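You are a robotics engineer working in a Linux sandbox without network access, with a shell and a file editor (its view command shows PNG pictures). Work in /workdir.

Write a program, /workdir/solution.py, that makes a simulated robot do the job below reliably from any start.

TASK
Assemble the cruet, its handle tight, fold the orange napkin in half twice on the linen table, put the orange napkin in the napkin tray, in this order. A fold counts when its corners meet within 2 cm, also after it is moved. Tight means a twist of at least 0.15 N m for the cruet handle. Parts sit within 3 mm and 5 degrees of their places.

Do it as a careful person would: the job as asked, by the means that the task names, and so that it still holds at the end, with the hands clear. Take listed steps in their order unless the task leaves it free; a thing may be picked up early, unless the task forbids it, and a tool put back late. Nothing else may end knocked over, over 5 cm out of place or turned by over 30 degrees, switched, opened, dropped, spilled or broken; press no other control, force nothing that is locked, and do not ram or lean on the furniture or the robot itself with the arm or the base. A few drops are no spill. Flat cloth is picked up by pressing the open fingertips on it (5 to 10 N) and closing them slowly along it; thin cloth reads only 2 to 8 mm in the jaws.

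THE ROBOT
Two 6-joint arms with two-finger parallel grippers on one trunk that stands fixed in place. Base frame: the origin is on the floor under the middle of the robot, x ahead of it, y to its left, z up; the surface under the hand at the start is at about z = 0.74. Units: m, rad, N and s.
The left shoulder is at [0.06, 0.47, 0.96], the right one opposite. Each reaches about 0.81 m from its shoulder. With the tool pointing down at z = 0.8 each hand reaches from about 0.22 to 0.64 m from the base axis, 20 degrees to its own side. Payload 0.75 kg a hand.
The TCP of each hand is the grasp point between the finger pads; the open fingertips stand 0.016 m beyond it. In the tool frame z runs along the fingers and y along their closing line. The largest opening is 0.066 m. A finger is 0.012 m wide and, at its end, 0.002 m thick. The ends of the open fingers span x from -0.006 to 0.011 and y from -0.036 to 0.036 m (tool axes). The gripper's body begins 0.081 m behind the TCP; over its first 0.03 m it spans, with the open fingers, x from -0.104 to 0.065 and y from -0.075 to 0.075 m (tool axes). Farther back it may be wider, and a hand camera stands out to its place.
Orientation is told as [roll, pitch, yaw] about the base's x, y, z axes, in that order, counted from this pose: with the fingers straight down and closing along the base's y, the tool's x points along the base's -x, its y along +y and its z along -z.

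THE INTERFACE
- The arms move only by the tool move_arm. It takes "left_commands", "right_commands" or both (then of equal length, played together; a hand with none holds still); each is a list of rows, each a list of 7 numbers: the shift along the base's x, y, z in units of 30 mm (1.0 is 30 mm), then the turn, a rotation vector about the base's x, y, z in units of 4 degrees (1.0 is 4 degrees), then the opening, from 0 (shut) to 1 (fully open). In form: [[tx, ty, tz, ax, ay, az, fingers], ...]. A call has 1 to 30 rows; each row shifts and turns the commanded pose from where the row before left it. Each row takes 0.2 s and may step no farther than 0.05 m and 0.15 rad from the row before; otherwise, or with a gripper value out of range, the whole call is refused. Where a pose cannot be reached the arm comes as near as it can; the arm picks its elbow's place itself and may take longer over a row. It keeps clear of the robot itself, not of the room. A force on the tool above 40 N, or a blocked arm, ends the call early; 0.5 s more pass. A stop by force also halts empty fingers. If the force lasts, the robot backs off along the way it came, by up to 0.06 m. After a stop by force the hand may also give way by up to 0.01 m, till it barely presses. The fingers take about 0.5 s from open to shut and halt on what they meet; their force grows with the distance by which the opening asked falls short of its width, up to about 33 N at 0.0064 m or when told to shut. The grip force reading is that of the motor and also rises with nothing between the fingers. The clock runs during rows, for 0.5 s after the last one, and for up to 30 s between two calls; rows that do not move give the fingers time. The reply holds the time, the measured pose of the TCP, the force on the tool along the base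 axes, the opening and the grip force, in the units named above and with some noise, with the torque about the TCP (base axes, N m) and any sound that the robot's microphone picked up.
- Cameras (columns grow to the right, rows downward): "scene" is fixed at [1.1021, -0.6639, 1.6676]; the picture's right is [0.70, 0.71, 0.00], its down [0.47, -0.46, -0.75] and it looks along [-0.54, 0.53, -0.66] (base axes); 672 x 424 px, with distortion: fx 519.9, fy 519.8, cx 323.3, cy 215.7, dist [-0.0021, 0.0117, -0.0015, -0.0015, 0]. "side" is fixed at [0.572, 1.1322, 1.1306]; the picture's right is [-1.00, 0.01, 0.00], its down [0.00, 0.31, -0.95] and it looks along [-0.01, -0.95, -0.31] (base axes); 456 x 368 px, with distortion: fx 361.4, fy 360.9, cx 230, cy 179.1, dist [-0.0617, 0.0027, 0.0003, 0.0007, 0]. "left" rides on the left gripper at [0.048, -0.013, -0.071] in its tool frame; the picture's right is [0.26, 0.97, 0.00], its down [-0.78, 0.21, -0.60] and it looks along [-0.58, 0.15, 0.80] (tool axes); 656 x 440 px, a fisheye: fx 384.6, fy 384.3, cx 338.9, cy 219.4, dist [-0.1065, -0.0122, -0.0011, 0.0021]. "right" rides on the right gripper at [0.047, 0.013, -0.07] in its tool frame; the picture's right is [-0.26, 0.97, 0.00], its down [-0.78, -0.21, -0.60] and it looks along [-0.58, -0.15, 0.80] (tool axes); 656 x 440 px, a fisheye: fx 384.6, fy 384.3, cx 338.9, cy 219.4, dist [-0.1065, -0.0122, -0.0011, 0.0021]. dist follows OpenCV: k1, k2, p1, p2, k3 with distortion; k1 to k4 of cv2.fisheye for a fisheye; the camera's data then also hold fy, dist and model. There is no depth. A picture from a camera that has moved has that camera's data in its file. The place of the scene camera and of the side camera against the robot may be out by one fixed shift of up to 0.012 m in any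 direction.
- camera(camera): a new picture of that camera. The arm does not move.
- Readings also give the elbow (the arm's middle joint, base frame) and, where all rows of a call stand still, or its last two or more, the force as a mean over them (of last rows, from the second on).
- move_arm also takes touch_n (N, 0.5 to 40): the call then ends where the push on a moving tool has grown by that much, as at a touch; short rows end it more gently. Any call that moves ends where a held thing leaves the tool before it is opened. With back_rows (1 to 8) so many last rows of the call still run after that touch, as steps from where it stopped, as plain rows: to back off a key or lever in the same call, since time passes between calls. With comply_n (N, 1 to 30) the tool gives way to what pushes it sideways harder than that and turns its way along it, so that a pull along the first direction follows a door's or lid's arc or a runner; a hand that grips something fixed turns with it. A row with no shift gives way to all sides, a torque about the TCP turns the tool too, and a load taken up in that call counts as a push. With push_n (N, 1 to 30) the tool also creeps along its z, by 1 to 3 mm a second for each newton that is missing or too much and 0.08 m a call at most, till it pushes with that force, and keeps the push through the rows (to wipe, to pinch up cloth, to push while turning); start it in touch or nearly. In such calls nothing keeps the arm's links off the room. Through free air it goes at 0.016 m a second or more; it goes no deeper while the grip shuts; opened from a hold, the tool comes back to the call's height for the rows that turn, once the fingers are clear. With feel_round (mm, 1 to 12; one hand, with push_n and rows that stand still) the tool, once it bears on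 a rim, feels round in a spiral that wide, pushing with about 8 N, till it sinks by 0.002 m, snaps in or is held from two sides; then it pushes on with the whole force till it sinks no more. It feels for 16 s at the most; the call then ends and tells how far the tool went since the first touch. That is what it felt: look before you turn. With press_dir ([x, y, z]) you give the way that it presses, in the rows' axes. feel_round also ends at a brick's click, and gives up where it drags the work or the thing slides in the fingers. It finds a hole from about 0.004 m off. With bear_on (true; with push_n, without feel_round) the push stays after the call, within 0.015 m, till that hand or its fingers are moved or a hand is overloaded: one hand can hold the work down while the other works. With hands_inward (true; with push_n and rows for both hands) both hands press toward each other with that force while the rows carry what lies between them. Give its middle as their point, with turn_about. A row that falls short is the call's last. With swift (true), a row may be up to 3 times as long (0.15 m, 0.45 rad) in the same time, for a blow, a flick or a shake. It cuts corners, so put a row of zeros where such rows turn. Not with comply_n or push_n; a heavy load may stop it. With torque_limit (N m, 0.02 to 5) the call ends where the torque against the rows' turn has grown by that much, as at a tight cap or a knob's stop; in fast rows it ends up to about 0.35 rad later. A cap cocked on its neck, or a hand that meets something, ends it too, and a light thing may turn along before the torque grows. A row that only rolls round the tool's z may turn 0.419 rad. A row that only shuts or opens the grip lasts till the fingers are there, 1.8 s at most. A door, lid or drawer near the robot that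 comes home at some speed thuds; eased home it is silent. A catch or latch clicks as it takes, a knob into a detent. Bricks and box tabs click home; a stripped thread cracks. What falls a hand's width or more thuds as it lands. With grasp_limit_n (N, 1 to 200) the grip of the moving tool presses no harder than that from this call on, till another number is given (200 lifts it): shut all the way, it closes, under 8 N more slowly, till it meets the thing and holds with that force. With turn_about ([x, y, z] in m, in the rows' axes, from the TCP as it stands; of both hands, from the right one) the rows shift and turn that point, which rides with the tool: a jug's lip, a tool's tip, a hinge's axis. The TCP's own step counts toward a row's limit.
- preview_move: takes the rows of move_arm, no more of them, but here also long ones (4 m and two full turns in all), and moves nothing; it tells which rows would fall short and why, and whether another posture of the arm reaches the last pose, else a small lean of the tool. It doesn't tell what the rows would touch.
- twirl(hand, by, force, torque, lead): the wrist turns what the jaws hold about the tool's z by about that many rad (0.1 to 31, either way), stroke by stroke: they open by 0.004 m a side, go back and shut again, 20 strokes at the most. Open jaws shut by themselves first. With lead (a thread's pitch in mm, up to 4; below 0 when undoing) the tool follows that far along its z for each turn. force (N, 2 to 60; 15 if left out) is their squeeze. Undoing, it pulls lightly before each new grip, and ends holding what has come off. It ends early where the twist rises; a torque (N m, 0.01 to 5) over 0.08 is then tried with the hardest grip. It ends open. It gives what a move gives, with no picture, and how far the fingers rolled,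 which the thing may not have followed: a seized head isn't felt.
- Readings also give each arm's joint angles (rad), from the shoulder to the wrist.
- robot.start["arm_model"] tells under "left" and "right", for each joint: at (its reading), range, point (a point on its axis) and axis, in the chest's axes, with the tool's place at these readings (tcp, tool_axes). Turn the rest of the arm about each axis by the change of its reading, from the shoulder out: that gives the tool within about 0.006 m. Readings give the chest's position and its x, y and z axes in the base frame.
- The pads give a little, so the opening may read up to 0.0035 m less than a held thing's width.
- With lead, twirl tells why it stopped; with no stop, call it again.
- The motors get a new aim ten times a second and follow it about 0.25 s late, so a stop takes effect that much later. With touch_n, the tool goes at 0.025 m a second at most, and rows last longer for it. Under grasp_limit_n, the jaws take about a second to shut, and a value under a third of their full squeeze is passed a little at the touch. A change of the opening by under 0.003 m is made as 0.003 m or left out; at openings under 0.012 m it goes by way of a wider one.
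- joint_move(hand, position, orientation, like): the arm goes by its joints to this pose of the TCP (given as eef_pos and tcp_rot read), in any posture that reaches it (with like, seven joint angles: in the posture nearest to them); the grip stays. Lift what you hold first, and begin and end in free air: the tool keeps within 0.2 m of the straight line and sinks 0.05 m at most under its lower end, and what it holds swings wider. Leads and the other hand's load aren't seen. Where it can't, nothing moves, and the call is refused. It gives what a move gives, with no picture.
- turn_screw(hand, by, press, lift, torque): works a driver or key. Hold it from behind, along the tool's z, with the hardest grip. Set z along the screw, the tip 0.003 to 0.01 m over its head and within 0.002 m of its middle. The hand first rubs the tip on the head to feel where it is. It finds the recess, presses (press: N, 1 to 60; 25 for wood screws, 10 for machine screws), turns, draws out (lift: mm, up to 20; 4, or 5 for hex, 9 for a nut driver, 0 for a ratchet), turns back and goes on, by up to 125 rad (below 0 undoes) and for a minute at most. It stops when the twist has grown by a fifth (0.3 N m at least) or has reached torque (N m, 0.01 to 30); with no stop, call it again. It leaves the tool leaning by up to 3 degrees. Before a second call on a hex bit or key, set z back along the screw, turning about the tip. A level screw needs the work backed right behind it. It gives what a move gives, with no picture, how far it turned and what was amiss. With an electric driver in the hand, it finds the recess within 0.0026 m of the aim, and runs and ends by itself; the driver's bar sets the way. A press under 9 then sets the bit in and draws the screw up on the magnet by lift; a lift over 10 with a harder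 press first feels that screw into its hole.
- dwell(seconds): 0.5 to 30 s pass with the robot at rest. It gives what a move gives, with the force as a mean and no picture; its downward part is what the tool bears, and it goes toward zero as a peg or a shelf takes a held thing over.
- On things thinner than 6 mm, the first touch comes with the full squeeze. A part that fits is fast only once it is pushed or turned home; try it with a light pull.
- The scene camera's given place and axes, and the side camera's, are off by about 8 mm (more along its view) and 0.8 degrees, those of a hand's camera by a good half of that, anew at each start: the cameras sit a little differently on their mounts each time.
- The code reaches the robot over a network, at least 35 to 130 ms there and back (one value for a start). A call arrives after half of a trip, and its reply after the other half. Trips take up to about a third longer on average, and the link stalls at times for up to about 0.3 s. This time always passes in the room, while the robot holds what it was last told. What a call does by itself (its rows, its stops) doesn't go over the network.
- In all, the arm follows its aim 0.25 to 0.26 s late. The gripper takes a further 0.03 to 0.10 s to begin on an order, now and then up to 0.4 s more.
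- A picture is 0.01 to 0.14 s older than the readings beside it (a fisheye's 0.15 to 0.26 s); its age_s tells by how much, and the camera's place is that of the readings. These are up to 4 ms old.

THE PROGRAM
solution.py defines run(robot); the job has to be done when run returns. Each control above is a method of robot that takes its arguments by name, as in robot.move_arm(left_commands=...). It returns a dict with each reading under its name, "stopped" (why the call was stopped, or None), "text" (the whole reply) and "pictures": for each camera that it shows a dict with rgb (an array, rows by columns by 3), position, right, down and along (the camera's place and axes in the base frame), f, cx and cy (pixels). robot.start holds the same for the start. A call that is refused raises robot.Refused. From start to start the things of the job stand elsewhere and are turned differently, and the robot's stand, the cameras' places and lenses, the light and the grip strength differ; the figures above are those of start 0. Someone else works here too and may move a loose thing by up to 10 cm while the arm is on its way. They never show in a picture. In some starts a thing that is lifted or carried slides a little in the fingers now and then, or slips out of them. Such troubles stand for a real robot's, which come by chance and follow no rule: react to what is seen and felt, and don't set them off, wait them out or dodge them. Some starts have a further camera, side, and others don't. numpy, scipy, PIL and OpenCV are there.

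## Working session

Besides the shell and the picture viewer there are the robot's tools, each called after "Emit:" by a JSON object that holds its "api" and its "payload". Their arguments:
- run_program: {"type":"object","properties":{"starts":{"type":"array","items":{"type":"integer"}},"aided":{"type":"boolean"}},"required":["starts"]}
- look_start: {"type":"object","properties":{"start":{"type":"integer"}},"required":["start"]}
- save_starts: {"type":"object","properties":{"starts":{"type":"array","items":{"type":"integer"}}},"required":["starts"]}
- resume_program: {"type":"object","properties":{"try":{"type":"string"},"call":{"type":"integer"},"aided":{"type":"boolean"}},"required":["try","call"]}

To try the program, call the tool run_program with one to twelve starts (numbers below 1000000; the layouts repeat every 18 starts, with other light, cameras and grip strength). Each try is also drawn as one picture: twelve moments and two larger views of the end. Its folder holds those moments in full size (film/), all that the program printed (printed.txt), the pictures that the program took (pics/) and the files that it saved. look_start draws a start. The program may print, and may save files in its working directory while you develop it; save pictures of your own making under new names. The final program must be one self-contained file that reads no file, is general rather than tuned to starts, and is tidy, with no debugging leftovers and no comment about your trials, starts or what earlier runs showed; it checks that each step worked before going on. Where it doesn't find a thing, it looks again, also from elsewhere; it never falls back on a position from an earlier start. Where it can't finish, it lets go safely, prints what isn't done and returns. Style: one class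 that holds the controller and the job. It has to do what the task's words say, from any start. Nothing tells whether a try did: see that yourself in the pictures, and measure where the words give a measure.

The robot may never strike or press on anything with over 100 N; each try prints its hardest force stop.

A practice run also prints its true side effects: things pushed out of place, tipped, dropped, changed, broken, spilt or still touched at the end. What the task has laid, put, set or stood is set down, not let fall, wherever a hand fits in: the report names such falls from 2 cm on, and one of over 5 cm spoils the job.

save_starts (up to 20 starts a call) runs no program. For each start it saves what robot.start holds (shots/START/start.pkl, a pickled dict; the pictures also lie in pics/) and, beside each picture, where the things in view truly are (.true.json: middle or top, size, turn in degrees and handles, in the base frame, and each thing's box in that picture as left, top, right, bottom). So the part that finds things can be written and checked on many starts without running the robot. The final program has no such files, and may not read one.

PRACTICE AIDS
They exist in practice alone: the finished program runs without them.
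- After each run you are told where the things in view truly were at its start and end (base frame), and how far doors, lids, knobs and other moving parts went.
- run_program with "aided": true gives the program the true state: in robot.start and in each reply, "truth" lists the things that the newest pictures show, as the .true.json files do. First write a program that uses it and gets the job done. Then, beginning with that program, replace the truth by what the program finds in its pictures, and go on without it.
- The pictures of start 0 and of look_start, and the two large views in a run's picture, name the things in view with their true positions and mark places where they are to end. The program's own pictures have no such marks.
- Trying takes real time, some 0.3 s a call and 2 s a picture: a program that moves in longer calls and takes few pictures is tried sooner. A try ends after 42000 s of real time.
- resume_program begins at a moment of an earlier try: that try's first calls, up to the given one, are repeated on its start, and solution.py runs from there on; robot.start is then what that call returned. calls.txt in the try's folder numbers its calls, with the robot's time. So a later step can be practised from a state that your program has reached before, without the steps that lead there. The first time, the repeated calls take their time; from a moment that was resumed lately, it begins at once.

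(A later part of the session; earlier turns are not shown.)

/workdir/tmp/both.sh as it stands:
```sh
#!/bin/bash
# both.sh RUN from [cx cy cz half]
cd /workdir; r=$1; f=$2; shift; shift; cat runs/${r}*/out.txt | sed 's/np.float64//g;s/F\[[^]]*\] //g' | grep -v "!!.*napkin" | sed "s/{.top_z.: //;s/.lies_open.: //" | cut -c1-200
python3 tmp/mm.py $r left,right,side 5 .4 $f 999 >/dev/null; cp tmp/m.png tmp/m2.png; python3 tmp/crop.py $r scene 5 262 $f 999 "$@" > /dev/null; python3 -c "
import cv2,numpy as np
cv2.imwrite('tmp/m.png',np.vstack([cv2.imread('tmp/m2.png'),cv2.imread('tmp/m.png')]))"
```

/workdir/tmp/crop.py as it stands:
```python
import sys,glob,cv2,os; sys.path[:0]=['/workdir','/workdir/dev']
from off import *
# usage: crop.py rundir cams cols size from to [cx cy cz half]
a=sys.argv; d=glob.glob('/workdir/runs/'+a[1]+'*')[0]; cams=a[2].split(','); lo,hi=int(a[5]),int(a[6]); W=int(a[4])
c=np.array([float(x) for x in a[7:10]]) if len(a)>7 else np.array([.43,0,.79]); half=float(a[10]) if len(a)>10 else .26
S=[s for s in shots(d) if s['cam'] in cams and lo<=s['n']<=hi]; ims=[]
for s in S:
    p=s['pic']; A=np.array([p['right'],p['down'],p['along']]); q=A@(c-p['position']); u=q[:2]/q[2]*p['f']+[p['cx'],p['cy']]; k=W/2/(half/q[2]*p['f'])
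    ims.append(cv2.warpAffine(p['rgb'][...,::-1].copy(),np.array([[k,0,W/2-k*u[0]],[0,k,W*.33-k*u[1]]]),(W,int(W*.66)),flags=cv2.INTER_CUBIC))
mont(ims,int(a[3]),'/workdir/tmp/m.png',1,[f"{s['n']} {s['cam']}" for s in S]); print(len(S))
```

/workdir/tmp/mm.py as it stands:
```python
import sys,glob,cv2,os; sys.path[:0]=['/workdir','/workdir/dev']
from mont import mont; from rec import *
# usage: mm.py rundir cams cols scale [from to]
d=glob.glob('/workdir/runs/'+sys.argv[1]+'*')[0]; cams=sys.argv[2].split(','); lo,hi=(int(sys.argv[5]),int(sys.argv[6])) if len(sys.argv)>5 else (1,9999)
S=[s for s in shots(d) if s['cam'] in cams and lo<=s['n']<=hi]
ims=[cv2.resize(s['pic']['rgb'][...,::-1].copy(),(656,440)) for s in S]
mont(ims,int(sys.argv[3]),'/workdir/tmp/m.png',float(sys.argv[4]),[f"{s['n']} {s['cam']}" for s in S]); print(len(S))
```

```bash
cd /workdir && cat src/10_head.py src/30_control.py; cat dev/tr.py; cat tmp/two.sh; cat tmp/o.sh
```

```text
"""Assemble the cruet, fold the orange napkin twice and lay it in the napkin tray."""
from types import SimpleNamespace as Record

import cv2
import numpy as np
from scipy.optimize import least_squares
from scipy.spatial.transform import Rotation

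HANDS = ("left", "right")
UP = np.array([0.0, 0.0, 1.0])
UPRIGHT = np.eye(3)
FINGERS_DOWN = np.diag([-1.0, 1.0, -1.0])
JOINTS = [0, 1, 3, 4, 5, 6]           # the readings that belong to real joints
OPENING = 0.066
TIP = 0.016                           # fingertips beyond the TCP
TIPS = np.array([0.0033, 0, TIP])     # their middle, in the tool frame
TABLE_Z = 0.74
TRAY_Z = TABLE_Z + 0.004              # floor of the cruet tray
CLOTH_Z = TABLE_Z + 0.001
SIDE = {"left": 1, "right": -1}

# A joint rests off its aim by its sag and its friction; both grow with gravity's lever (m).
SAG = np.array([0.0, 0.026, 0.018, 0.063, 0.040, 0.0])
FRICTION = np.array([0.0045, 0.001, 0.0, 0.0033, 0.0024, 0.0057])
FRICTION_BY_LEVER = np.array([0.0, 0.0154, 0.028, 0.058, 0.018, 0.0])

# How far an arm may be from its model (joints, shift, base tilt, turn of its camera), and the scene camera.
ARM_DOUBT = np.r_[np.radians([1.2, 0.5, 0.5, 3, 3, 3]), [0.004] * 3, np.radians([0.3, 0.3, 0.4, 0.4, 0.4])]
SCENE_DOUBT = np.r_[[0.01] * 3, [0.012] * 3]

# How far a thing's place (3) and turn (3) may be from where it is expected.
ROUGH = [0.02, 0.02, 0.01, 0.06, 0.06, 0.2]
STANDING = [0.01, 0.01, 0.0015, 0.002, 0.002, 0.1]
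GRIPPED = [0.005, 0.001, 0.005, 0.004, 0.04, 0.001]

# Merits of a match between a shape and a picture.
LIKELY, SURE = 0.45, 0.6
NO_MATCH = Record(merit=0.0)

# Straight edges of a finger's silhouette and two convex blocks that cover it:
# tool frame, y counted outward from the pad.
FINGER_EDGES = np.array([[(15.48, 17.39, -20), (8.2, 1.69, 16)],
                         [(7.5, 0.07, 15.86), (-1, 0.07, 15.86)],
                         [(-1.62, 0.07, 15.86), (-15.74, 3.94, -25)]]) / 1000
FINGER_BLOCKS = np.array([
    [(8.5, 0, 16), (-2, 0, 16), (8.5, 2, 16), (-2, 2, 16),
     (20, 5, -42), (20, 28, -42), (-22, 5, -42), (-22, 28, -42)],
    [(-22, 5, -42), (-22, 30, -42), (28, 6, -45), (28, 32, -45),
     (28, 7, -64), (28, 32, -64), (-32, 8, -70), (-32, 45, -70)]]) / 1000


def turned_shape(solids, circles, rims=()):
    """A thing made of upright tubes (x, y, inner r, outer r, z0, z1) with circular edges (x, y, r, z)."""
    return Record(solids=np.array(solids) / 1000, circles=np.array([*rims, *circles]) / 1000, rims=len(rims))


def pot_shape(r):
    return turned_shape([(0, 0, 0, r, 0, 46), (0, 0, 0, 0.8 * r, 52, 58)],
                        [(0, 0, 0.8 * r, 58), (0, 0, 0.8 * r, 52), (0, 0, r, 46), (0, 0, r, 1.3)])


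# grip_z: height of the fingertips on the part; seat: its place on the stand (m).
PARTS = {
    "column": Record(shape=turned_shape([(0, 0, 0, 10.3, 0, 55)], [(0, 0, 10.3, 55), (0, 0, 3.1, 55), (0, 0, 10.3, 0)]),
                     radius=0.0103, height=0.055, grip_z=0.02, seat=np.array([0, 0, 0.012]), colour="brown"),
    "handle": Record(shape=turned_shape([(0, 0, 0, 12.5, 20, 35.7), (0, 0, 0, 11, 0, 10.5), (0, 0, 0, 9, 36, 39)],
                                        [(0, 0, 12.5, 35.7), (0, 0, 12.5, 20), (0, 0, 11, 10.5), (0, 0, 11, 0)]),
                     radius=0.0125, height=0.041, grip_z=0.007, seat=np.array([0, 0, 0.067]), colour="gold"),
    "mustard": Record(shape=pot_shape(23.9), radius=0.024, height=0.062, grip_z=0.02,
                      seat=np.array([-0.0333, -0.0333, 0.012]), colour="gold"),
    "oregano": Record(shape=pot_shape(18.4), radius=0.0185, height=0.062, grip_z=0.02,
                      seat=np.array([-0.0333, 0.0333, 0.012]), colour="green"),
    "pepper": Record(shape=pot_shape(20.9), radius=0.021, height=0.062, grip_z=0.02,
                     seat=np.array([0.0333, 0.0333, 0.012]), colour="black"),
    "salt": Record(shape=pot_shape(16), radius=0.016, height=0.062, grip_z=0.02,
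                   seat=np.array([0.0333, -0.0333, 0.012]), colour="white"),
}
POTS = ("mustard", "oregano", "pepper", "salt")
RINGS = [(*PARTS[name].seat[:2] * 1000, PARTS[name].radius * 1000 + 4) for name in POTS]
RING_Z = 0.024
ROD_Z = 0.078
THREAD_Z = 0.070
CLEAR_Z = TRAY_Z + ROD_Z + 0.013      # above all of the cruet but its fitted handle
STAND_RADIUS = 0.0764
STROKE = 4.4                          # of the wrist when it screws the handle on
TIGHT = 0.25                          # twist to reach, with a margin for the noise of its reading
STAND = turned_shape(
    [(0, 0, 0, 76.4, 9, 12), (0, 0, 0, 2.8, 12, 76)] + [(x, y, r - 3.5, r, 12, 24) for x, y, r in RINGS],
    [(0, 0, 76.4, 12.3)] + [(x, y, r - inset, z) for x, y, r in RINGS for inset, z in ((3.5, 24), (0, 12.3), (3.5, 12))],
    [(x, y, r, 24) for x, y, r in RINGS])
PINCH = 0.046                         # opening of the fingers that take up cloth
BITE = 0.038                          # of this, the part that lies over the cloth
BRASS = np.array([0.3, 0.7, -0.8])    # colour weights under which a ring's rim stands out


class Unfinished(Exception):
    """A step that could not be done."""


class Job:
    """The controller of both arms and the steps of the job."""

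    def __init__(self, robot):
        self.robot = robot
        self.reading = robot.start
        self.arms = {hand: self.arm_record(hand) for hand in HANDS}
        self.stand = None             # pose of the cruet stand
        self.places = {}              # foot of each part where it was last seen
        self.handled = set()          # the parts that have been in the hand
        self.seated = set()           # the parts that are on the stand
        self.sightings = []           # views with the pixels of landmarks in them
        self.marks = {}               # where each landmark lies
        self.scene_error = np.zeros(6)
        self.held = None              # pose of the part in the right hand, in the tool frame

    # ---- Arms ----

    def arm_record(self, hand):
        start = self.robot.start
        model, chest = start["arm_model"][hand], np.array(start["chest position"])
        chain = Record(rest=np.array(model["at"])[JOINTS], points=np.array(model["point"])[JOINTS] + chest,
                       axes=unit(np.array(model["axis"])[JOINTS]), tcp=np.array(model["tcp"]) + chest,
                       tool=turn(turn_vector(np.array(model["tool_axes"]).T)))
        arm = Record(read=chain, true=chain, skew=np.zeros(3), senses=np.zeros(6), aim=self.read_pose(hand),
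                     opening=OPENING, ranges=np.array(model["range"])[JOINTS])
        picture = start["pictures"][hand]
        tcp, tool = arm.aim
        arm.mount = (tool.T @ (picture["position"] - tcp), tool.T @ self.camera_axes(picture))
        return arm

    def read_pose(self, hand):
        return (np.array(self.reading[hand + "_eef_pos"]),
                Rotation.from_euler("xyz", self.reading[hand + "_tcp_rot"]).as_matrix() @ FINGERS_DOWN)

    def angles(self, hand):
        return inverse(self.arms[hand].read, self.read_pose(hand), np.array(self.reading[hand + "_joint angles"])[JOINTS])

    def pose(self, hand):
        """Where the tool truly is."""
        return forward(self.arms[hand].true, self.angles(hand))[:2]

    def tips(self, hand):
        place, tool = self.pose(hand)
        return place + tool @ TIPS

    def reaches(self, hand, pose):
        arm = self.arms[hand]
        if overreach(arm.true, pose, 0.98).any():
            return False
        angles = inverse(arm.true, pose, self.angles(hand))
        return np.minimum(angles - arm.ranges[:, 0], arm.ranges[:, 1] - angles).min() > 0.025

    def tips_at(self, hand, place, tool, axis=None):
        """The pose with the fingertips at a place; to reach it the tool leans about an axis, or its closing line."""
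        axis = tool[:, 1] if axis is None else axis
        tools = [turn(lean * axis) @ tool for lean in sorted(np.arange(-35, 36) * 0.04, key=abs)]
        poses = [(place - leaning @ TIPS, leaning) for leaning in tools if leaning[2, 2] < -0.7]
        return next((pose for pose in poses if self.reaches(hand, pose)),
                    min(poses, key=lambda pose: norm(overreach(self.arms[hand].true, pose, 0.9))))

    def width(self, hand):
        return self.reading[hand + "_grip_width"]

    def upward_force(self, hand):
        return self.reading.get(hand + "_mean force", self.reading[hand + "_wrist_force"])[2]

    def send(self, aims, **options):
        """Play commanded poses, one a row, in as many calls as it takes; returns why it stopped early, if it did."""
        for first in range(0, max(map(len, aims.values())), 30):
            stopped = self.play({hand: poses[first:first + 30] for hand, poses in aims.items()}, **options)
            if stopped:
                return stopped
        return None

    def play(self, aims, openings=(), **options):
        """One call of move_arm, keeping track of the pose and the opening that each hand is left aiming at."""
        passed = {hand: [self.arms[hand].aim] for hand in aims}
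        for hand, poses in aims.items():
            arm, rows = self.arms[hand], []
            for row, (place, tool) in enumerate(poses):
                arm.opening = openings[row] if row < len(openings) else arm.opening
                shift, spin = place - arm.aim[0], turn_vector(tool @ arm.aim[1].T)
                shift, spin = shift / max(1, norm(shift) / 0.049), spin / max(1, norm(spin) / 0.148)
                rows.append([*map(float, shift / 0.03), *map(float, spin / np.radians(4)), float(arm.opening / OPENING)])
                arm.aim = arm.aim[0] + shift, turn(spin) @ arm.aim[1]
                passed[hand].append(arm.aim)
            options[hand + "_commands"] = rows
        self.reading = self.robot.move_arm(**options)
        stopped = self.reading["stopped"]
        for hand in aims:
            arm, (place, tool) = self.arms[hand], self.read_pose(hand)
            if stopped and "row's line" in stopped:
                row = int(stopped.split("row ")[1].split()[0])
                start, end = passed[hand][row - 1:row + 1]
                way = unit(end[0] - start[0]) * (norm(end[0] - start[0]) > 1e-6)
                arm.aim = end[0] + way * ((place - end[0]) @ way), end[1]
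            elif stopped:
                arm.aim = place, tool
        return stopped

    def follow(self, paths, rest=1, **options):
        """Lead the hands through true poses, one a row, with their joints' sag and friction made up for."""
        aims = {}
        for hand, path in paths.items():
            arm, angles, aims[hand] = self.arms[hand], self.angles(hand), []
            for pose in path:
                wanted = inverse(arm.true, pose, angles)
                arm.senses = np.clip(arm.senses + (wanted - angles) / 0.001, -1, 1)
                angles = wanted
                aims[hand].append(forward(arm.read, angles + joint_lead(arm.read, angles, arm.senses))[:2])
            aims[hand] += aims[hand][-1:] * rest
        return self.send(aims, **options)

    def move(self, *goals, step=0.025, **options):
        """Move in straight lines through goals, each a dict of a true pose for every hand that takes part."""
        paths = {hand: [self.pose(hand)] for hand in goals[0]}
        for goal in goals:
            count = max(max(norm(goal[hand][0] - path[-1][0]) / step,
                            norm(turn_vector(goal[hand][1] @ path[-1][1].T)) / 0.11) for hand, path in paths.items())
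            for hand, path in paths.items():
                path += between(path[-1], goal[hand], int(count) + 1)
        return self.follow({hand: path[1:] for hand, path in paths.items()}, **options)

    def settle(self, hand, pose, point, within=0.0006):
        """Come down on a pose in the same way again and again, aiming off by the last miss of a point of the tool."""
        arm, (place, axes) = self.arms[hand], pose
        angles = inverse(arm.true, pose, self.angles(hand))
        arm.senses = np.where(inverse(arm.true, (place - 0.01 * UP, axes), angles) < angles, -1.0, 1.0)
        for attempt in range(8):
            angles = inverse(arm.true, (place, axes), angles)
            back = angles + joint_lead(arm.read, angles, -arm.senses) - 0.006 * arm.senses
            ahead = angles + joint_lead(arm.read, angles, arm.senses)
            self.send({hand: [forward(arm.read, back + (ahead - back) * t)[:2] for t in (0, 0, 0.6, 0.85, 1, 1)]})
            tcp, tool = self.pose(hand)
            miss = pose[0] - tcp + (pose[1] - tool) @ point
            if norm(miss * [1, 1, 0.3]) < within + 0.00005 * attempt:
                break
            place = place + miss / min(attempt + 1.3, 3)

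    def lower(self, hand, depth, step=0.002, **options):
        """Shift the aim truly straight down, so that the joints keep their lead."""
        arm = self.arms[hand]
        aim = inverse(arm.read, arm.aim, self.angles(hand))
        tcp, tool = forward(arm.true, aim)[:2]
        path = between((tcp, tool), (tcp - depth * UP, tool), min(int(abs(depth) / step) + 1, 29))
        return self.send({hand: [forward(arm.read, inverse(arm.true, pose, aim))[:2] for pose in path + path[-1:]]},
                         **options)

    def roll(self, hand, angle, step, **options):
        """Turn the wrist alone, clockwise as the tool sees it."""
        place, tool = self.arms[hand].aim
        turns = np.linspace(0, angle, int(abs(angle) / step) + 2)[1:]
        return self.send({hand: [(place, tool @ turn(UP * a)) for a in turns]}, **options)

    def relax(self, hand):
        """Take the lead for friction out of the aim, so that the arm stays put when shaken."""
        arm, angles = self.arms[hand], self.angles(hand)
        arm.senses = np.zeros(6)
        self.send({hand: [forward(arm.read, angles + joint_lead(arm.read, angles, arm.senses))[:2]]})

    def stay(self, hands, rows, **options):
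        return self.send({hand: [self.arms[hand].aim] * rows for hand in hands}, **options)

    def set_opening(self, hands, opening, rows=3, **options):
        for hand in hands:
            self.arms[hand].opening = min(opening, OPENING)
        return self.stay(hands, rows, **options)

    def reset_aim(self, hand):
        """In free air, give the arm an absolute aim, so that the commanded pose is known exactly."""
        place, tool = self.read_pose(hand)
        place = place + 0.01 * UP
        try:
            self.reading = self.robot.joint_move(hand=hand, position=place.tolist(),
                                                 orientation=list(self.reading[hand + "_tcp_rot"]),
                                                 like=list(self.reading[hand + "_joint angles"]))
        except self.robot.Refused:
            return
        self.arms[hand].aim = place, tool

    # ---- Cameras ----

    @staticmethod
    def camera_axes(picture):
        return turn(turn_vector(np.array([picture["right"], picture["down"], picture["along"]]).T))

    def look(self, camera):
        """A new picture with its camera's true pose and a mask of the pixels that show the room."""
        picture = self.robot.camera(camera=camera)["pictures"][camera]
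        rgb = np.asarray(picture["rgb"], np.float32)
        view = Record(camera=camera, rgb=rgb, image=cv2.GaussianBlur(255 * (rgb / 255) ** 0.75, (0, 0), 0.7),
                      focal=np.array([picture["f"], picture.get("fy", picture["f"])]),
                      centre=np.array([picture["cx"], picture["cy"]]), dist=np.array(picture.get("dist", [0.0] * 5)),
                      fisheye=picture.get("model") == "fisheye",
                      given=(np.array(picture["position"]), self.camera_axes(picture)))
        free = np.zeros(rgb.shape[:2], np.float32)
        free[1:-1, 1:-1] = 1
        if camera in HANDS:
            view.angles = self.angles(camera)
            view.place, view.axes = self.arms[camera].mount
            for side in (-1, 1):
                for block in (FINGER_BLOCKS + [0, self.width(camera) / 2, 0]) * [1, side, 1]:
                    cloud = np.linspace(block[:, None], block[None], 6).reshape(-1, 3)
                    cv2.fillConvexPoly(free, cv2.convexHull(project(view, cloud).astype(np.int32)), 0)
        view.free = cv2.erode(free, np.ones((7, 7)))
        return self.located(view)

    def located(self, view):
        """The view with its camera's pose as the calibration now has it."""
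        if view.camera in HANDS:
            arm = self.arms[view.camera]
            tcp, tool = forward(arm.true, view.angles)[:2]
            skewed = tool @ turn(arm.skew)
            view.place, view.axes = tcp + TIP * tool[:, 2] + skewed @ (arm.mount[0] - TIP * UP), skewed @ arm.mount[1]
        else:
            view.place, view.axes = view.given[0] + self.scene_error[:3], turn(self.scene_error[3:]) @ view.given[1]
        return view

    def calibrate_camera(self, hand):
        """Find the hand camera's place on the tool from the dark fingers' edges; returns the share that fits."""
        arm, view = self.arms[hand], self.look(hand)
        view.place, view.axes = arm.mount
        points, tangents = [], []
        for side in (-1, 1):
            for start, end in (FINGER_EDGES + [0, self.width(hand) / 2, 0]) * [1, side, 1]:
                points.append(np.linspace(start, end, 22)[1:-1])
                tangents.append(np.tile((end - start) * side, (20, 1)))
        points, tangents = np.vstack(points), np.vstack(tangents)
        normals = edge_normals(view, points, tangents)[1]
        ticks = np.arange(-0.016, 0.0161, 0.001)
        shifts = np.stack(np.meshgrid(ticks, ticks[4:-4], ticks), -1).reshape(-1, 1, 3)
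        pixels = project(view, points[::3] - shifts)
        light = np.log(cv2.GaussianBlur(view.rgb.max(2), (0, 0), 1.5) + 20)
        contrast = sample(light, pixels + 4 * normals[::3]) - sample(light, pixels - 4 * normals[::3])
        shift = shifts[np.clip(contrast, -0.8, 0.8).sum(1).argmax(), 0]
        for reach in (6, 3, 2):
            pixels, normals = edge_normals(view, points - shift, tangents)
            offsets, strength = find_edges(view.image, pixels, normals, reach, np.full((len(pixels), 3), -0.5))
            targets, good = pixels + normals * offsets[:, None], strength > 10
            fit = least_squares(lambda s: ((project(view, points - s) - targets) * normals).sum(1) * good, shift,
                                loss="soft_l1", f_scale=0.4, x_scale=0.001)
            shift = fit.x
        share = np.mean(good & (np.abs(fit.fun) < 1.2))
        if share > 0.6:
            arm.mount = arm.mount[0] + shift, arm.mount[1]
        return share

    def note_marks(self, view, marks):
        """Keep the pixels at which a view shows landmarks."""
        if marks:
            self.marks.update(marks)
            self.sightings.append((view, list(marks), project(view, list(marks.values()))))

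    def calibrate_arms(self):
        """Fit the arms' and cameras' errors to all landmarks seen; returns the share of sightings that agree."""
        doubt, names = np.r_[ARM_DOUBT, ARM_DOUBT, SCENE_DOUBT], list(self.marks)

        def misses(values):
            *arm_errors, self.scene_error = np.split(values[:len(doubt)] * doubt, [len(ARM_DOUBT), -6])
            for arm, errors in zip(self.arms.values(), arm_errors):
                arm.true, arm.skew = with_errors(arm.read, errors), errors[-3:]
            for name, place in zip(names, values[len(doubt):].reshape(-1, 2) / 100):
                self.marks[name] = at_height(place, self.marks[name][2])
            return np.concatenate([(project(self.located(view), [self.marks[name] for name in seen]) - pixels).ravel()
                                   for view, seen, pixels in self.sightings])

        def costs(values, scale):
            miss = misses(values)
            return np.r_[2 * np.sign(miss) * scale * np.sqrt(np.log1p((miss / scale) ** 2)), values[:len(doubt)]]

        values = np.r_[np.zeros(len(doubt)), np.ravel([self.marks[name][:2] for name in names]) * 100]
        for scale in (20.0, 1.5):
            values = least_squares(costs, values, args=(scale,), max_nfev=25).x
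        return np.mean(np.abs(misses(values)) < 2)

"""Exp with a trace of the job's steps (out.txt) and of true movements of things"""
from exp import *
import job,traceback,time
FULL=dict(column='cruet column',handle='cruet handle',mustard='mustard pot',oregano='oregano pot',pepper='pepper pot',salt='salt pot',stand='cruet stand')
def mm(v): return '('+' '.join(f'{x*1000:.1f}' for x in v)+')'
def short(x):
    if isinstance(x,(bool,np.bool_,str,int)) or x is None: return str(x)[:70]
    if isinstance(x,(float,np.floating)): return f'{x:.3f}'
    if isinstance(x,np.ndarray) and x.shape==(3,): return mm(x)
    if isinstance(x,Record) and hasattr(x,'support'): return f'fit{mm(x.place)} s{x.support:.2f} n{x.count} c{getattr(x,"colour",0):.2f}'
    return ''
class Trace(Exp):
    last={}; depth=0
    def rel(s,n):
        a,b=s.robot.true(FULL[n]),s.robot.true(FULL['stand'])
        if not(a and b): return ''
        f=lambda t:at_height(t['centre'],t['foot_top_z'][0])
        return f"true{mm(f(a)-f(b)-turn(UP*np.radians(b['yaw']+90))@PARTS[n].seat)} tilt{a['tilt']}"
    def watch(s):
        for t in s.robot.truth or []:
            if 'centre' in t:
                c=np.array(t['centre']); o=s.last.get(t['name'])
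                if o is None or norm(c-o[0])>.012 or abs(t.get('tilt',0)-o[1])>4:
                    if o is not None and (t['name'] not in s.busy or abs(t.get('tilt',0)-o[1])>4): print(f'  !! [{s.robot.n}]',t['name'],mm(o[0]),'->',mm(c),t.get('yaw'),'tilt',t.get('tilt'))
                    s.last[t['name']]=c,t.get('tilt',0)
    busy=()
    def play(s,*a,**k):
        r=super().play(*a,**k)
        extra=[x for x in s.reading['text'].split('\n') if not x.startswith(('left_','right_','chest','t:','left joints allow','right joints allow','stopped'))]
        if r or extra: print(f'  ** [{s.robot.n}]',(r or '')[:110],*extra)
        s.watch(); return r
    def look(s,c):
        v=super().look(c); s.watch(); return v
    def search_part(s,*a):
        s.lastfit=super().search_part(*a); return s.lastfit
def traced(name,extra=None,save=False):
    def f(s,*a,**k):
        n0=s.robot.n
        if save: s.save(f'{name}{n0}')
        if name=='insert': s.busy=(FULL[a[0]],)
        r=getattr(super(Trace,s),name)(*a,**k)
        if name=='sits': s.busy=()
        print(f'[{n0}-{s.robot.n}]',name,*filter(None,map(short,a)),'->',short(r),extra(s,*a) if extra else ''); return r
    setattr(Trace,name,f)
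traced('pick',lambda s,n:f'w{s.width("right")} {short(s.lastfit)}'); traced('insert',lambda s,n:mm(s.held_pose()[0]-s.seat(n))); traced('put_back'); traced('wiggle'); traced('take_stock')
traced('sight_held',lambda s,v,n:f'held{mm(s.held[0])} pitch{np.degrees(s.held[1][0,2]):.1f} seen{mm(s.held_pose()[0]-s.seat(n))} {s.rel(n)}')
traced('sits',lambda s,n:f'seen{mm(s.places[n]-s.seat(n))} {s.rel(n)}')
traced('twist'); traced('tighten',lambda s:(s.look('right') and 0,s.rel('handle'),[(t['centre'],t['yaw']) for t in map(s.robot.true,('cruet handle','cruet stand')) if t]),save=True)
traced('fit_part',save=True)
#!/bin/bash
# two.sh run:from ... -> stacked montage (hand cams + scene crops) 
cd /workdir; rm -f tmp/s_*.png; k=0
for a in "$@"; do r=${a%:*}; tmp/both.sh $r ${a#*:} ${AT:-.43 -.05 .78 .22} >/dev/null; cp tmp/m.png tmp/s_$k.png; k=$((k+1)); done
python3 -c "
import cv2,numpy as np,glob
cv2.imwrite('tmp/m.png',np.vstack([cv2.imread(f) for f in sorted(glob.glob('tmp/s_*.png'))]))"
#!/bin/bash
cd /workdir; for r in "$@"; do echo "== $r"; cat runs/${r}*/out.txt | sed 's/np.float64//g;s/F\[[^]]*\] //g;s/\.0\b//g' | grep -v "!!.*napkin" | sed "s/{.top_z.: //;s/.lies_open.: //;s/ hand out of reach, approached as far as the arm can//" | cut -c1-170; done
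```

```bash
cd /workdir && cat dev/flip.py dev/exp.py; cat tmp/both.sh
```

```text
from hang import *
T0=np.array([.0033,0,TIP])
LO=np.array([-3.05,-1.81,.035,-3.05,-1.83,-3.05]); HI=np.array([3.05,1.2217,3.1,3.05,2.19,3.05])
class Flip(Hang):
    def can(j,h,p,R):
        pose=(p+UP*TABLE_Z-R@T0,R)
        if overreach(j.arms[h].true,pose,.98).any(): return False
        return inverse(j.arms[h].true,pose,j.angles(h))[1]<1.2
    def reach(j,h,p,yaw,least=0.):
        for l in np.arange(least,1.1,.03):
            R=pointing_down(yaw,l)
            if j.can(h,p,R): break
        return R
    def scoop2(j,G,w=.044,n=8,tol=.003):
        """G: hand -> (spot of inner finger, inward, R)"""
        H=list(G); S={h:G[h][0]-G[h][1]*w/2 for h in H}; A=dict(S)
        for h in H: j.arms[h].opening=w
        j.path([{h:(S[h]+UP*.08,G[h][2]) for h in H}],.04); j.pics(*H); K=list(H)
        for k in range(4):
            j.path([{h:(A[h]+UP*z,G[h][2]) for h in K} for z in(.035,.008)],.012); j.stay(K,6,push_n=n,press_dir=[0,0,-1])
            for h in list(K):
                e=j.tip(h)-S[h]; print('  at',h,mm(e)); e[2]=0; A[h]=A[h]-.8*e
                if norm(e)<tol: K.remove(h)
            if not K: break
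            if k<3: j.path([{h:(j.tip(h)+UP*.02,G[h][2]) for h in K}],.012)
        j.pics(*H)
        j.reading=j.robot.move_arm(push_n=n,press_dir=[0,0,-1],**{h+'_commands':[[0]*6+[w/OPENING]]*2+[[*(G[h][1]*w/2/6/.03),0,0,0,x/OPENING] for x in np.linspace(w,0,7)[1:]]+[[0]*7]*2 for h in H})
        if j.reading['stopped']: print('  STOP',j.reading['stopped'])
        for h in H: j.arms[h].opening=0; j.arms[h].aim=j.read_pose(h)
        print('  shut',*[mm(j.tip(h)-G[h][0])+f' w{j.width(h)}' for h in H])
    def grip(j,inset=.012,width=.172):
        C=j.C(); u=unit(C[2]-C[3]); v=np.cross(UP,u); j.u,j.v=u,v
        c=v*min(C[0]@v,C[3]@v)+u*max(C[0]@u,C[3]@u); f=C[3]+v*(width-.03)+u*inset
        G=dict(left=(c+u*inset+v*.035,v,turn(np.cross(v,UP)*.03)@pointing_down(heading(-u),-.15)),right=(f,-v,j.reach('right',f+v*.022,heading(-u))))
        print('  lean',np.arccos(-G['right'][2][2,2])); j.scoop2(G); j.G=G
        j.path([{h:(j.tip(h)+UP*.05+u*.01,G[h][2]) for h in HANDS}],.012); j.pics(*HANDS); j.gaps('lift'); j.save('held')
    def flip(j,zr=.04,short=.01,back=.7,side=.035,opening=.06,top=.22):
        u,v=j.u,j.v; c=(j.tip('left')+j.tip('right'))/2; half=(j.tip('right')-j.tip('left'))@v/2+.002
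        def at(c,z,b):
            Q={h:at_height(c-SIDE[h]*half*v,z) for h in HANDS}
            L=next((pointing_down(heading(-u),l) for l in np.arange(b*back*.4-.15,-.8,-.03) if j.can('left',Q['left'],pointing_down(heading(-u),l))))
            return dict(left=(Q['left'],L),right=(Q['right'],j.reach('right',Q['right'],heading(-u),back)))
        j.path([at(c+u*.02,.12,0),at(c+u*.01,top,.3)],.015); C=j.gaps('top'); j.pics('side')
        e=u*(min(C[2]@u,C[1]@u)-short)+v*(C[2]@v+half+side)
        j.path([at(e-u*k,z,b) for k,z,b in((.11,.15,.6),(.05,max(.1,zr),1),(0,zr,1))],.015)
        print('  w',j.width('left'),j.width('right'),'leans',[round(np.arcsin(j.pose(h)[1][:,2]@u),2) for h in HANDS],*[mm(j.tip(h)) for h in HANDS]); j.pics(*HANDS); j.gaps('down'); j.save('down')
        j.set_opening(HANDS,opening); j.pics(*HANDS)
        j.path([at(e,.1,1)],.02); j.pics(*HANDS); j.away(); j.gaps('fold2'); j.save('fold2')
    def away(j): j.path([{h:(np.array([.35,.3*SIDE[h],.2]),pointing_down(.8)) for h in HANDS}],.04)
    def fold1(j,inset=.01,side=.035,psi=np.radians(35),corner=(.27,.07,0),zr=.02):
        C=j.C(); u=unit(C[3]+C[2]-C[0]-C[1]); v=np.cross(UP,u); R=pointing_down(heading(u))
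        j.scoop2({h:(C[i]+u*inset-v*SIDE[h]*side,-v*SIDE[h],turn(np.cross(-v*SIDE[h],UP)*.02)@R) for i,h in enumerate(HANDS)}); half=norm(C[0]-C[1])/2-side+.002
        def at(c,yaw,z):
            Q={h:at_height(c+SIDE[h]*half*bearing(yaw+np.pi/2),z) for h in HANDS}; return {h:(Q[h],j.reach(h,Q[h],yaw)) for h in HANDS}
        j.path([at(C[:2].mean(0)+u*inset,heading(u),z) for z in(.04,.15)],.015)
        f=bearing(psi); c=np.array(corner)-bearing(psi+np.pi/2)*.176-f*.025
        j.path([at(C[:2].mean(0)+u*.04,heading(u),.36),at(c,psi,.37)],.02); j.C('hang')
        j.path([at(c+f*x,psi,z) for x,z in((0,.315),(.05,.27),(.17,.175))],.015); C=j.C('laid')
        u=np.cross(unit(C[3]-C[2]),UP); e=C[2:].mean(0)+u*inset
        j.path([at(e+u*b,heading(u),z) for b,z in((.1,.14),(.05,.1),(.005,zr))],.015); j.C('down')
        j.set_opening(HANDS,.06); j.pics(*HANDS); j.path([at(e,heading(u),.1)],.02); j.pics(*HANDS); return j.gaps('fold')
    def grip(j,across,inset=.014,width=.17):
        C=j.C(); u=unit(C[2]-C[3]); v=np.cross(UP,u); j.u,j.v,j.across=u,v,across; f=C[3]+v*width
        tilt=lambda i:turn(np.cross(i,UP)*.04)
        if across:
            c=v*max(C[0]@v,C[3]@v)+u*min(C[0]@u,C[3]@u); j.side=.018
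            G=dict(right=(c+v*.018+u*.036,u,tilt(u)@pointing_down(heading(v),.2)),left=(f-v*.018+u*.036,u,tilt(u)@pointing_down(heading(v),-.3)))
        else:
            c=v*min(C[0]@v,C[3]@v)+u*max(C[0]@u,C[3]@u); j.side=.036
            G=dict(right=(c+u*inset+v*.036,v,tilt(v)@j.reach('right',c,heading(-u),.1)),left=(f+u*inset-v*.03,-v,tilt(-v)@pointing_down(heading(u),.55)))
        j.scoop2(G); j.G=G
        j.path([{h:(j.tip(h)+UP*.05+u*.01,G[h][2]) for h in HANDS}],.012); j.pics(*HANDS); j.gaps('lift'); j.save('held')
    def pair(j):
        u,v=j.u,j.v; c=(j.tip('left')+j.tip('right'))/2; d=(j.tip('left')-j.tip('right'))/2*[1,1,0]
        def at(c,z,b,back=.6):
            g={}
            for h in HANDS:
                p=at_height(c+SIDE[h]*d,z); R0=j.G[h][2]; l0=np.arcsin(R0[:,2]@u)
                g[h]=p,next((R for R in (turn(-v*(l-l0))@R0 for l in sorted(np.arange(-.8,.8,.03),key=lambda l:abs(l-l0*(1-b)+back*b))) if j.can(h,p,R)),R0)
            return g
        return c,d,at
    def finish(j,at,e,b):
        print('  w',j.width('left'),j.width('right'),'leans',[round(np.arcsin(j.pose(h)[1][:,2]@j.u),2) for h in HANDS],*[mm(j.tip(h)) for h in HANDS]); j.pics(*HANDS); j.gaps('down'); j.save('down')
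        j.set_opening(HANDS,.06); j.pics(*HANDS)
        j.path([at(e,.1,b)],.02); j.pics(*HANDS); j.away(); j.gaps('fold2'); j.save('fold2')
    def flip(j,zr=.04,short=.01,top=.215):
        u,v=j.u,j.v; c,d,at=j.pair()
        j.path([at(c+u*.02,.12,0),at(c,top,.3)],.015); C=j.gaps('top')
        e=u*((C[2]+C[1])@u/2-short)+v*(C[2]@v+j.side)+d
        j.path([at(e-u*k,z,b) for k,z,b in((.11,.15,.6),(.05,max(.1,zr),1),(0,zr,1))],.015); j.finish(at,e,1)
    def slay(j,zr=.02):
        u,v=j.u,j.v; c,d,at=j.pair()
        j.path([at(c+u*.02,.12,0),at(c+u*.02,.36,0)],.015); C=j.gaps('hang'); j.pics('side')
        j.path([at(c+u*x,z,0) for x,z in((.02,.315),(.06,.27),(.18,.175))],.015); C=j.gaps('laid')
        e=u*((C[2]+C[1])@u/2+(.036 if j.across else .018))+v*(C[2]@v+j.side)+d
        j.path([at(e+u*b,z,0) for b,z in((.1,.14),(.05,.1),(.005,zr))],.015); j.finish(at,e,0)
    def away(j): j.path([{h:(np.array([.28,.28*SIDE[h],.22]),pointing_down(-.5*SIDE[h])) for h in HANDS}],.04)
"""dev helpers for experiments"""
import sys; sys.path[:0]=['/workdir/dev','/workdir']
from rec import Rec
import pickle,glob
from job import *
np.set_printoptions(precision=3,suppress=True,linewidth=200)
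def leaning(hand,p,closing,lean):
    """closing: yaw of closing line (0 = along y); lean about the closing line, + = fingers point along +x of that yaw"""
    return turn(UP*closing)@turn([0,-lean,0])@FINGERS_DOWN
class Exp(Job):
    def __init__(s,robot,state=None):
        sys.stdout=open('out.txt','w',buffering=1)
        if state and robot.start['t']>0:
            s.robot=Rec(robot); d=pickle.load(open(glob.glob('/workdir/runs/'+state+'.pkl')[0],'rb')); s.robot.n=d.pop('n'); vars(s).update(d)
        else: super().__init__(Rec(robot))
    def save(s,tag):
        pickle.dump(dict({k:v for k,v in vars(s).items() if k not in('robot','sightings') and not callable(v)},n=s.robot.n,sightings=[]),open(f'{tag}.pkl','wb')); print('SAVED',tag,'call',s.robot.n)
    def calibrate_arms(s):
        r=super().calibrate_arms(); print('calib',r,*[np.degrees(a.read.rest-a.true.rest).round(1) for a in s.arms.values()],[(v.camera[0],len(n)) for v,n,_ in s.sightings]); return r
    def sh(s,l,hands=HANDS):
        r=s.reading
        print(f'[{s.robot.n}]',l,'t',r['t'],r['stopped'] or '',*[f"{h[0].upper()} {s.pose(h)[0]} F{r[h+'_wrist_force']} w{r[h+'_grip_width']} g{r[h+'_grasp_force']}" for h in hands],
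              *[x for x in r['text'].split('\n') if not x.startswith(('left_','right_','chest','t:','left joints allow','right joints allow','stopped'))])
    def pics(s,*cams):
        for c in cams: s.robot.camera(camera=c)
    def nap(s,l=''):
        s.robot.camera(camera='scene'); t=s.robot.true('orange napkin')
        print('   napkin',l,(np.array(t['own_corners'])*1000-[0,0,740]).round().astype(int).tolist(),{k:v for k,v in t.items() if k not in('name','box','corners','own_corners','centre')})
        return np.array(t['own_corners'])
    def pinch0(j,goals,w=.04,n=7):
        H=list(goals)
        def at(z): return {h:(at_height(p,TABLE_Z+z)-R[:,2]*TIP,R) for h,(p,R) in goals.items()}
        for h in H: j.arms[h].opening=w
        j.move(at(.12),at(.04)); j.move(at(.006),step=.008)
        j.stay(H,8,push_n=n); j.sh('push',H); j.pics(*H)
        rows=[[0]*6+[x/OPENING] for x in np.linspace(w,0,8)]+[[0]*7]*2
        j.reading=j.robot.move_arm(push_n=n,**{h+'_commands':rows for h in H})
        for h in H: j.arms[h].opening=0; j.arms[h].aim=j.read_pose(h)
        j.sh('shut',H); j.pics(*H)
    def tips(j,goals,step=.015):
        j.move({h:(np.array(p)+UP*TABLE_Z-R@[.0033,0,TIP],R) for h,(p,R) in goals.items()},step=step)
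    def pinch1(j,goals,w=.044,n=7,shift=None,k=5):
        H=list(goals)
        for h in H: j.arms[h].opening=w
        j.tips({h:(at_height(p,.06),R) for h,(p,R) in goals.items()},.035); j.tips({h:(at_height(p,.005),R) for h,(p,R) in goals.items()},.01)
        j.stay(H,6,push_n=n); j.sh('push',H); j.pics(*H)
        rows={h+'_commands':[[*((shift or {}).get(h,np.zeros(3))/k/.03),0,0,0,x/OPENING] for x in np.linspace(w,0,k+1)[1:]]+[[0]*7]*2 for h in H}
        j.reading=j.robot.move_arm(push_n=n,**rows)
        for h in H: j.arms[h].opening=0; j.arms[h].aim=j.read_pose(h)
        j.sh('shut',H); j.pics(*H)
    def path(j,pts,step=.015,**k):
        return j.move(*[{h:(np.array(p)+UP*TABLE_Z-R@[.0033,0,TIP],R) for h,(p,R) in g.items()} for g in pts],step=step,**k)
    def tip(j,h):
        p,R=j.pose(h); return p+R@[.0033,0,TIP]-UP*TABLE_Z
    def spin(j,c,r=.1,a0=0,a1=np.pi/2,c1=None):
        c1=c if c1 is None else c1
        def at(a,z):
            g={}
            for h in HANDS:
                p=c+(c1-c)*(a-a0)/(a1-a0)+SIDE[h]*r*bearing(a+np.pi/2); d=p-[.06,.47*SIDE[h],0]
                g[h]=(p+UP*z,pointing_down(heading(d),np.arcsin(max(.15,(norm(d)-.56)/.216))))
            return g
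        for h in HANDS: j.arms[h].opening=.012
        j.path([at(a0,.06)],.03); j.path([at(a0,.006)],.01); j.stay(HANDS,6,push_n=4); j.sh('push'); z={h:j.tip(h)[2] for h in HANDS}
        for k in range(2):
            A=a0+(a1-a0)*(k+np.arange(1,7)/6)/2
            j.path([{h:(p+UP*z[h],R) for h,(p,R) in at(a,0).items()} for a in A],.008,push_n=4); j.sh('spin'); j.nap()
        j.path([at(a1,.08)],.02); j.pics('left','right'); j.nap()
#!/bin/bash
# both.sh RUN from [cx cy cz half]
cd /workdir; r=$1; f=$2; shift; shift; cat runs/${r}*/out.txt | sed 's/np.float64//g;s/F\[[^]]*\] //g' | grep -v "!!.*napkin" | sed "s/{.top_z.: //;s/.lies_open.: //" | cut -c1-200
python3 tmp/mm.py $r left,right,side 5 .4 $f 999 >/dev/null; cp tmp/m.png tmp/m2.png; python3 tmp/crop.py $r scene 5 262 $f 999 "$@" > /dev/null; python3 -c "
import cv2,numpy as np
cv2.imwrite('tmp/m.png',np.vstack([cv2.imread('tmp/m2.png'),cv2.imread('tmp/m.png')]))"
```

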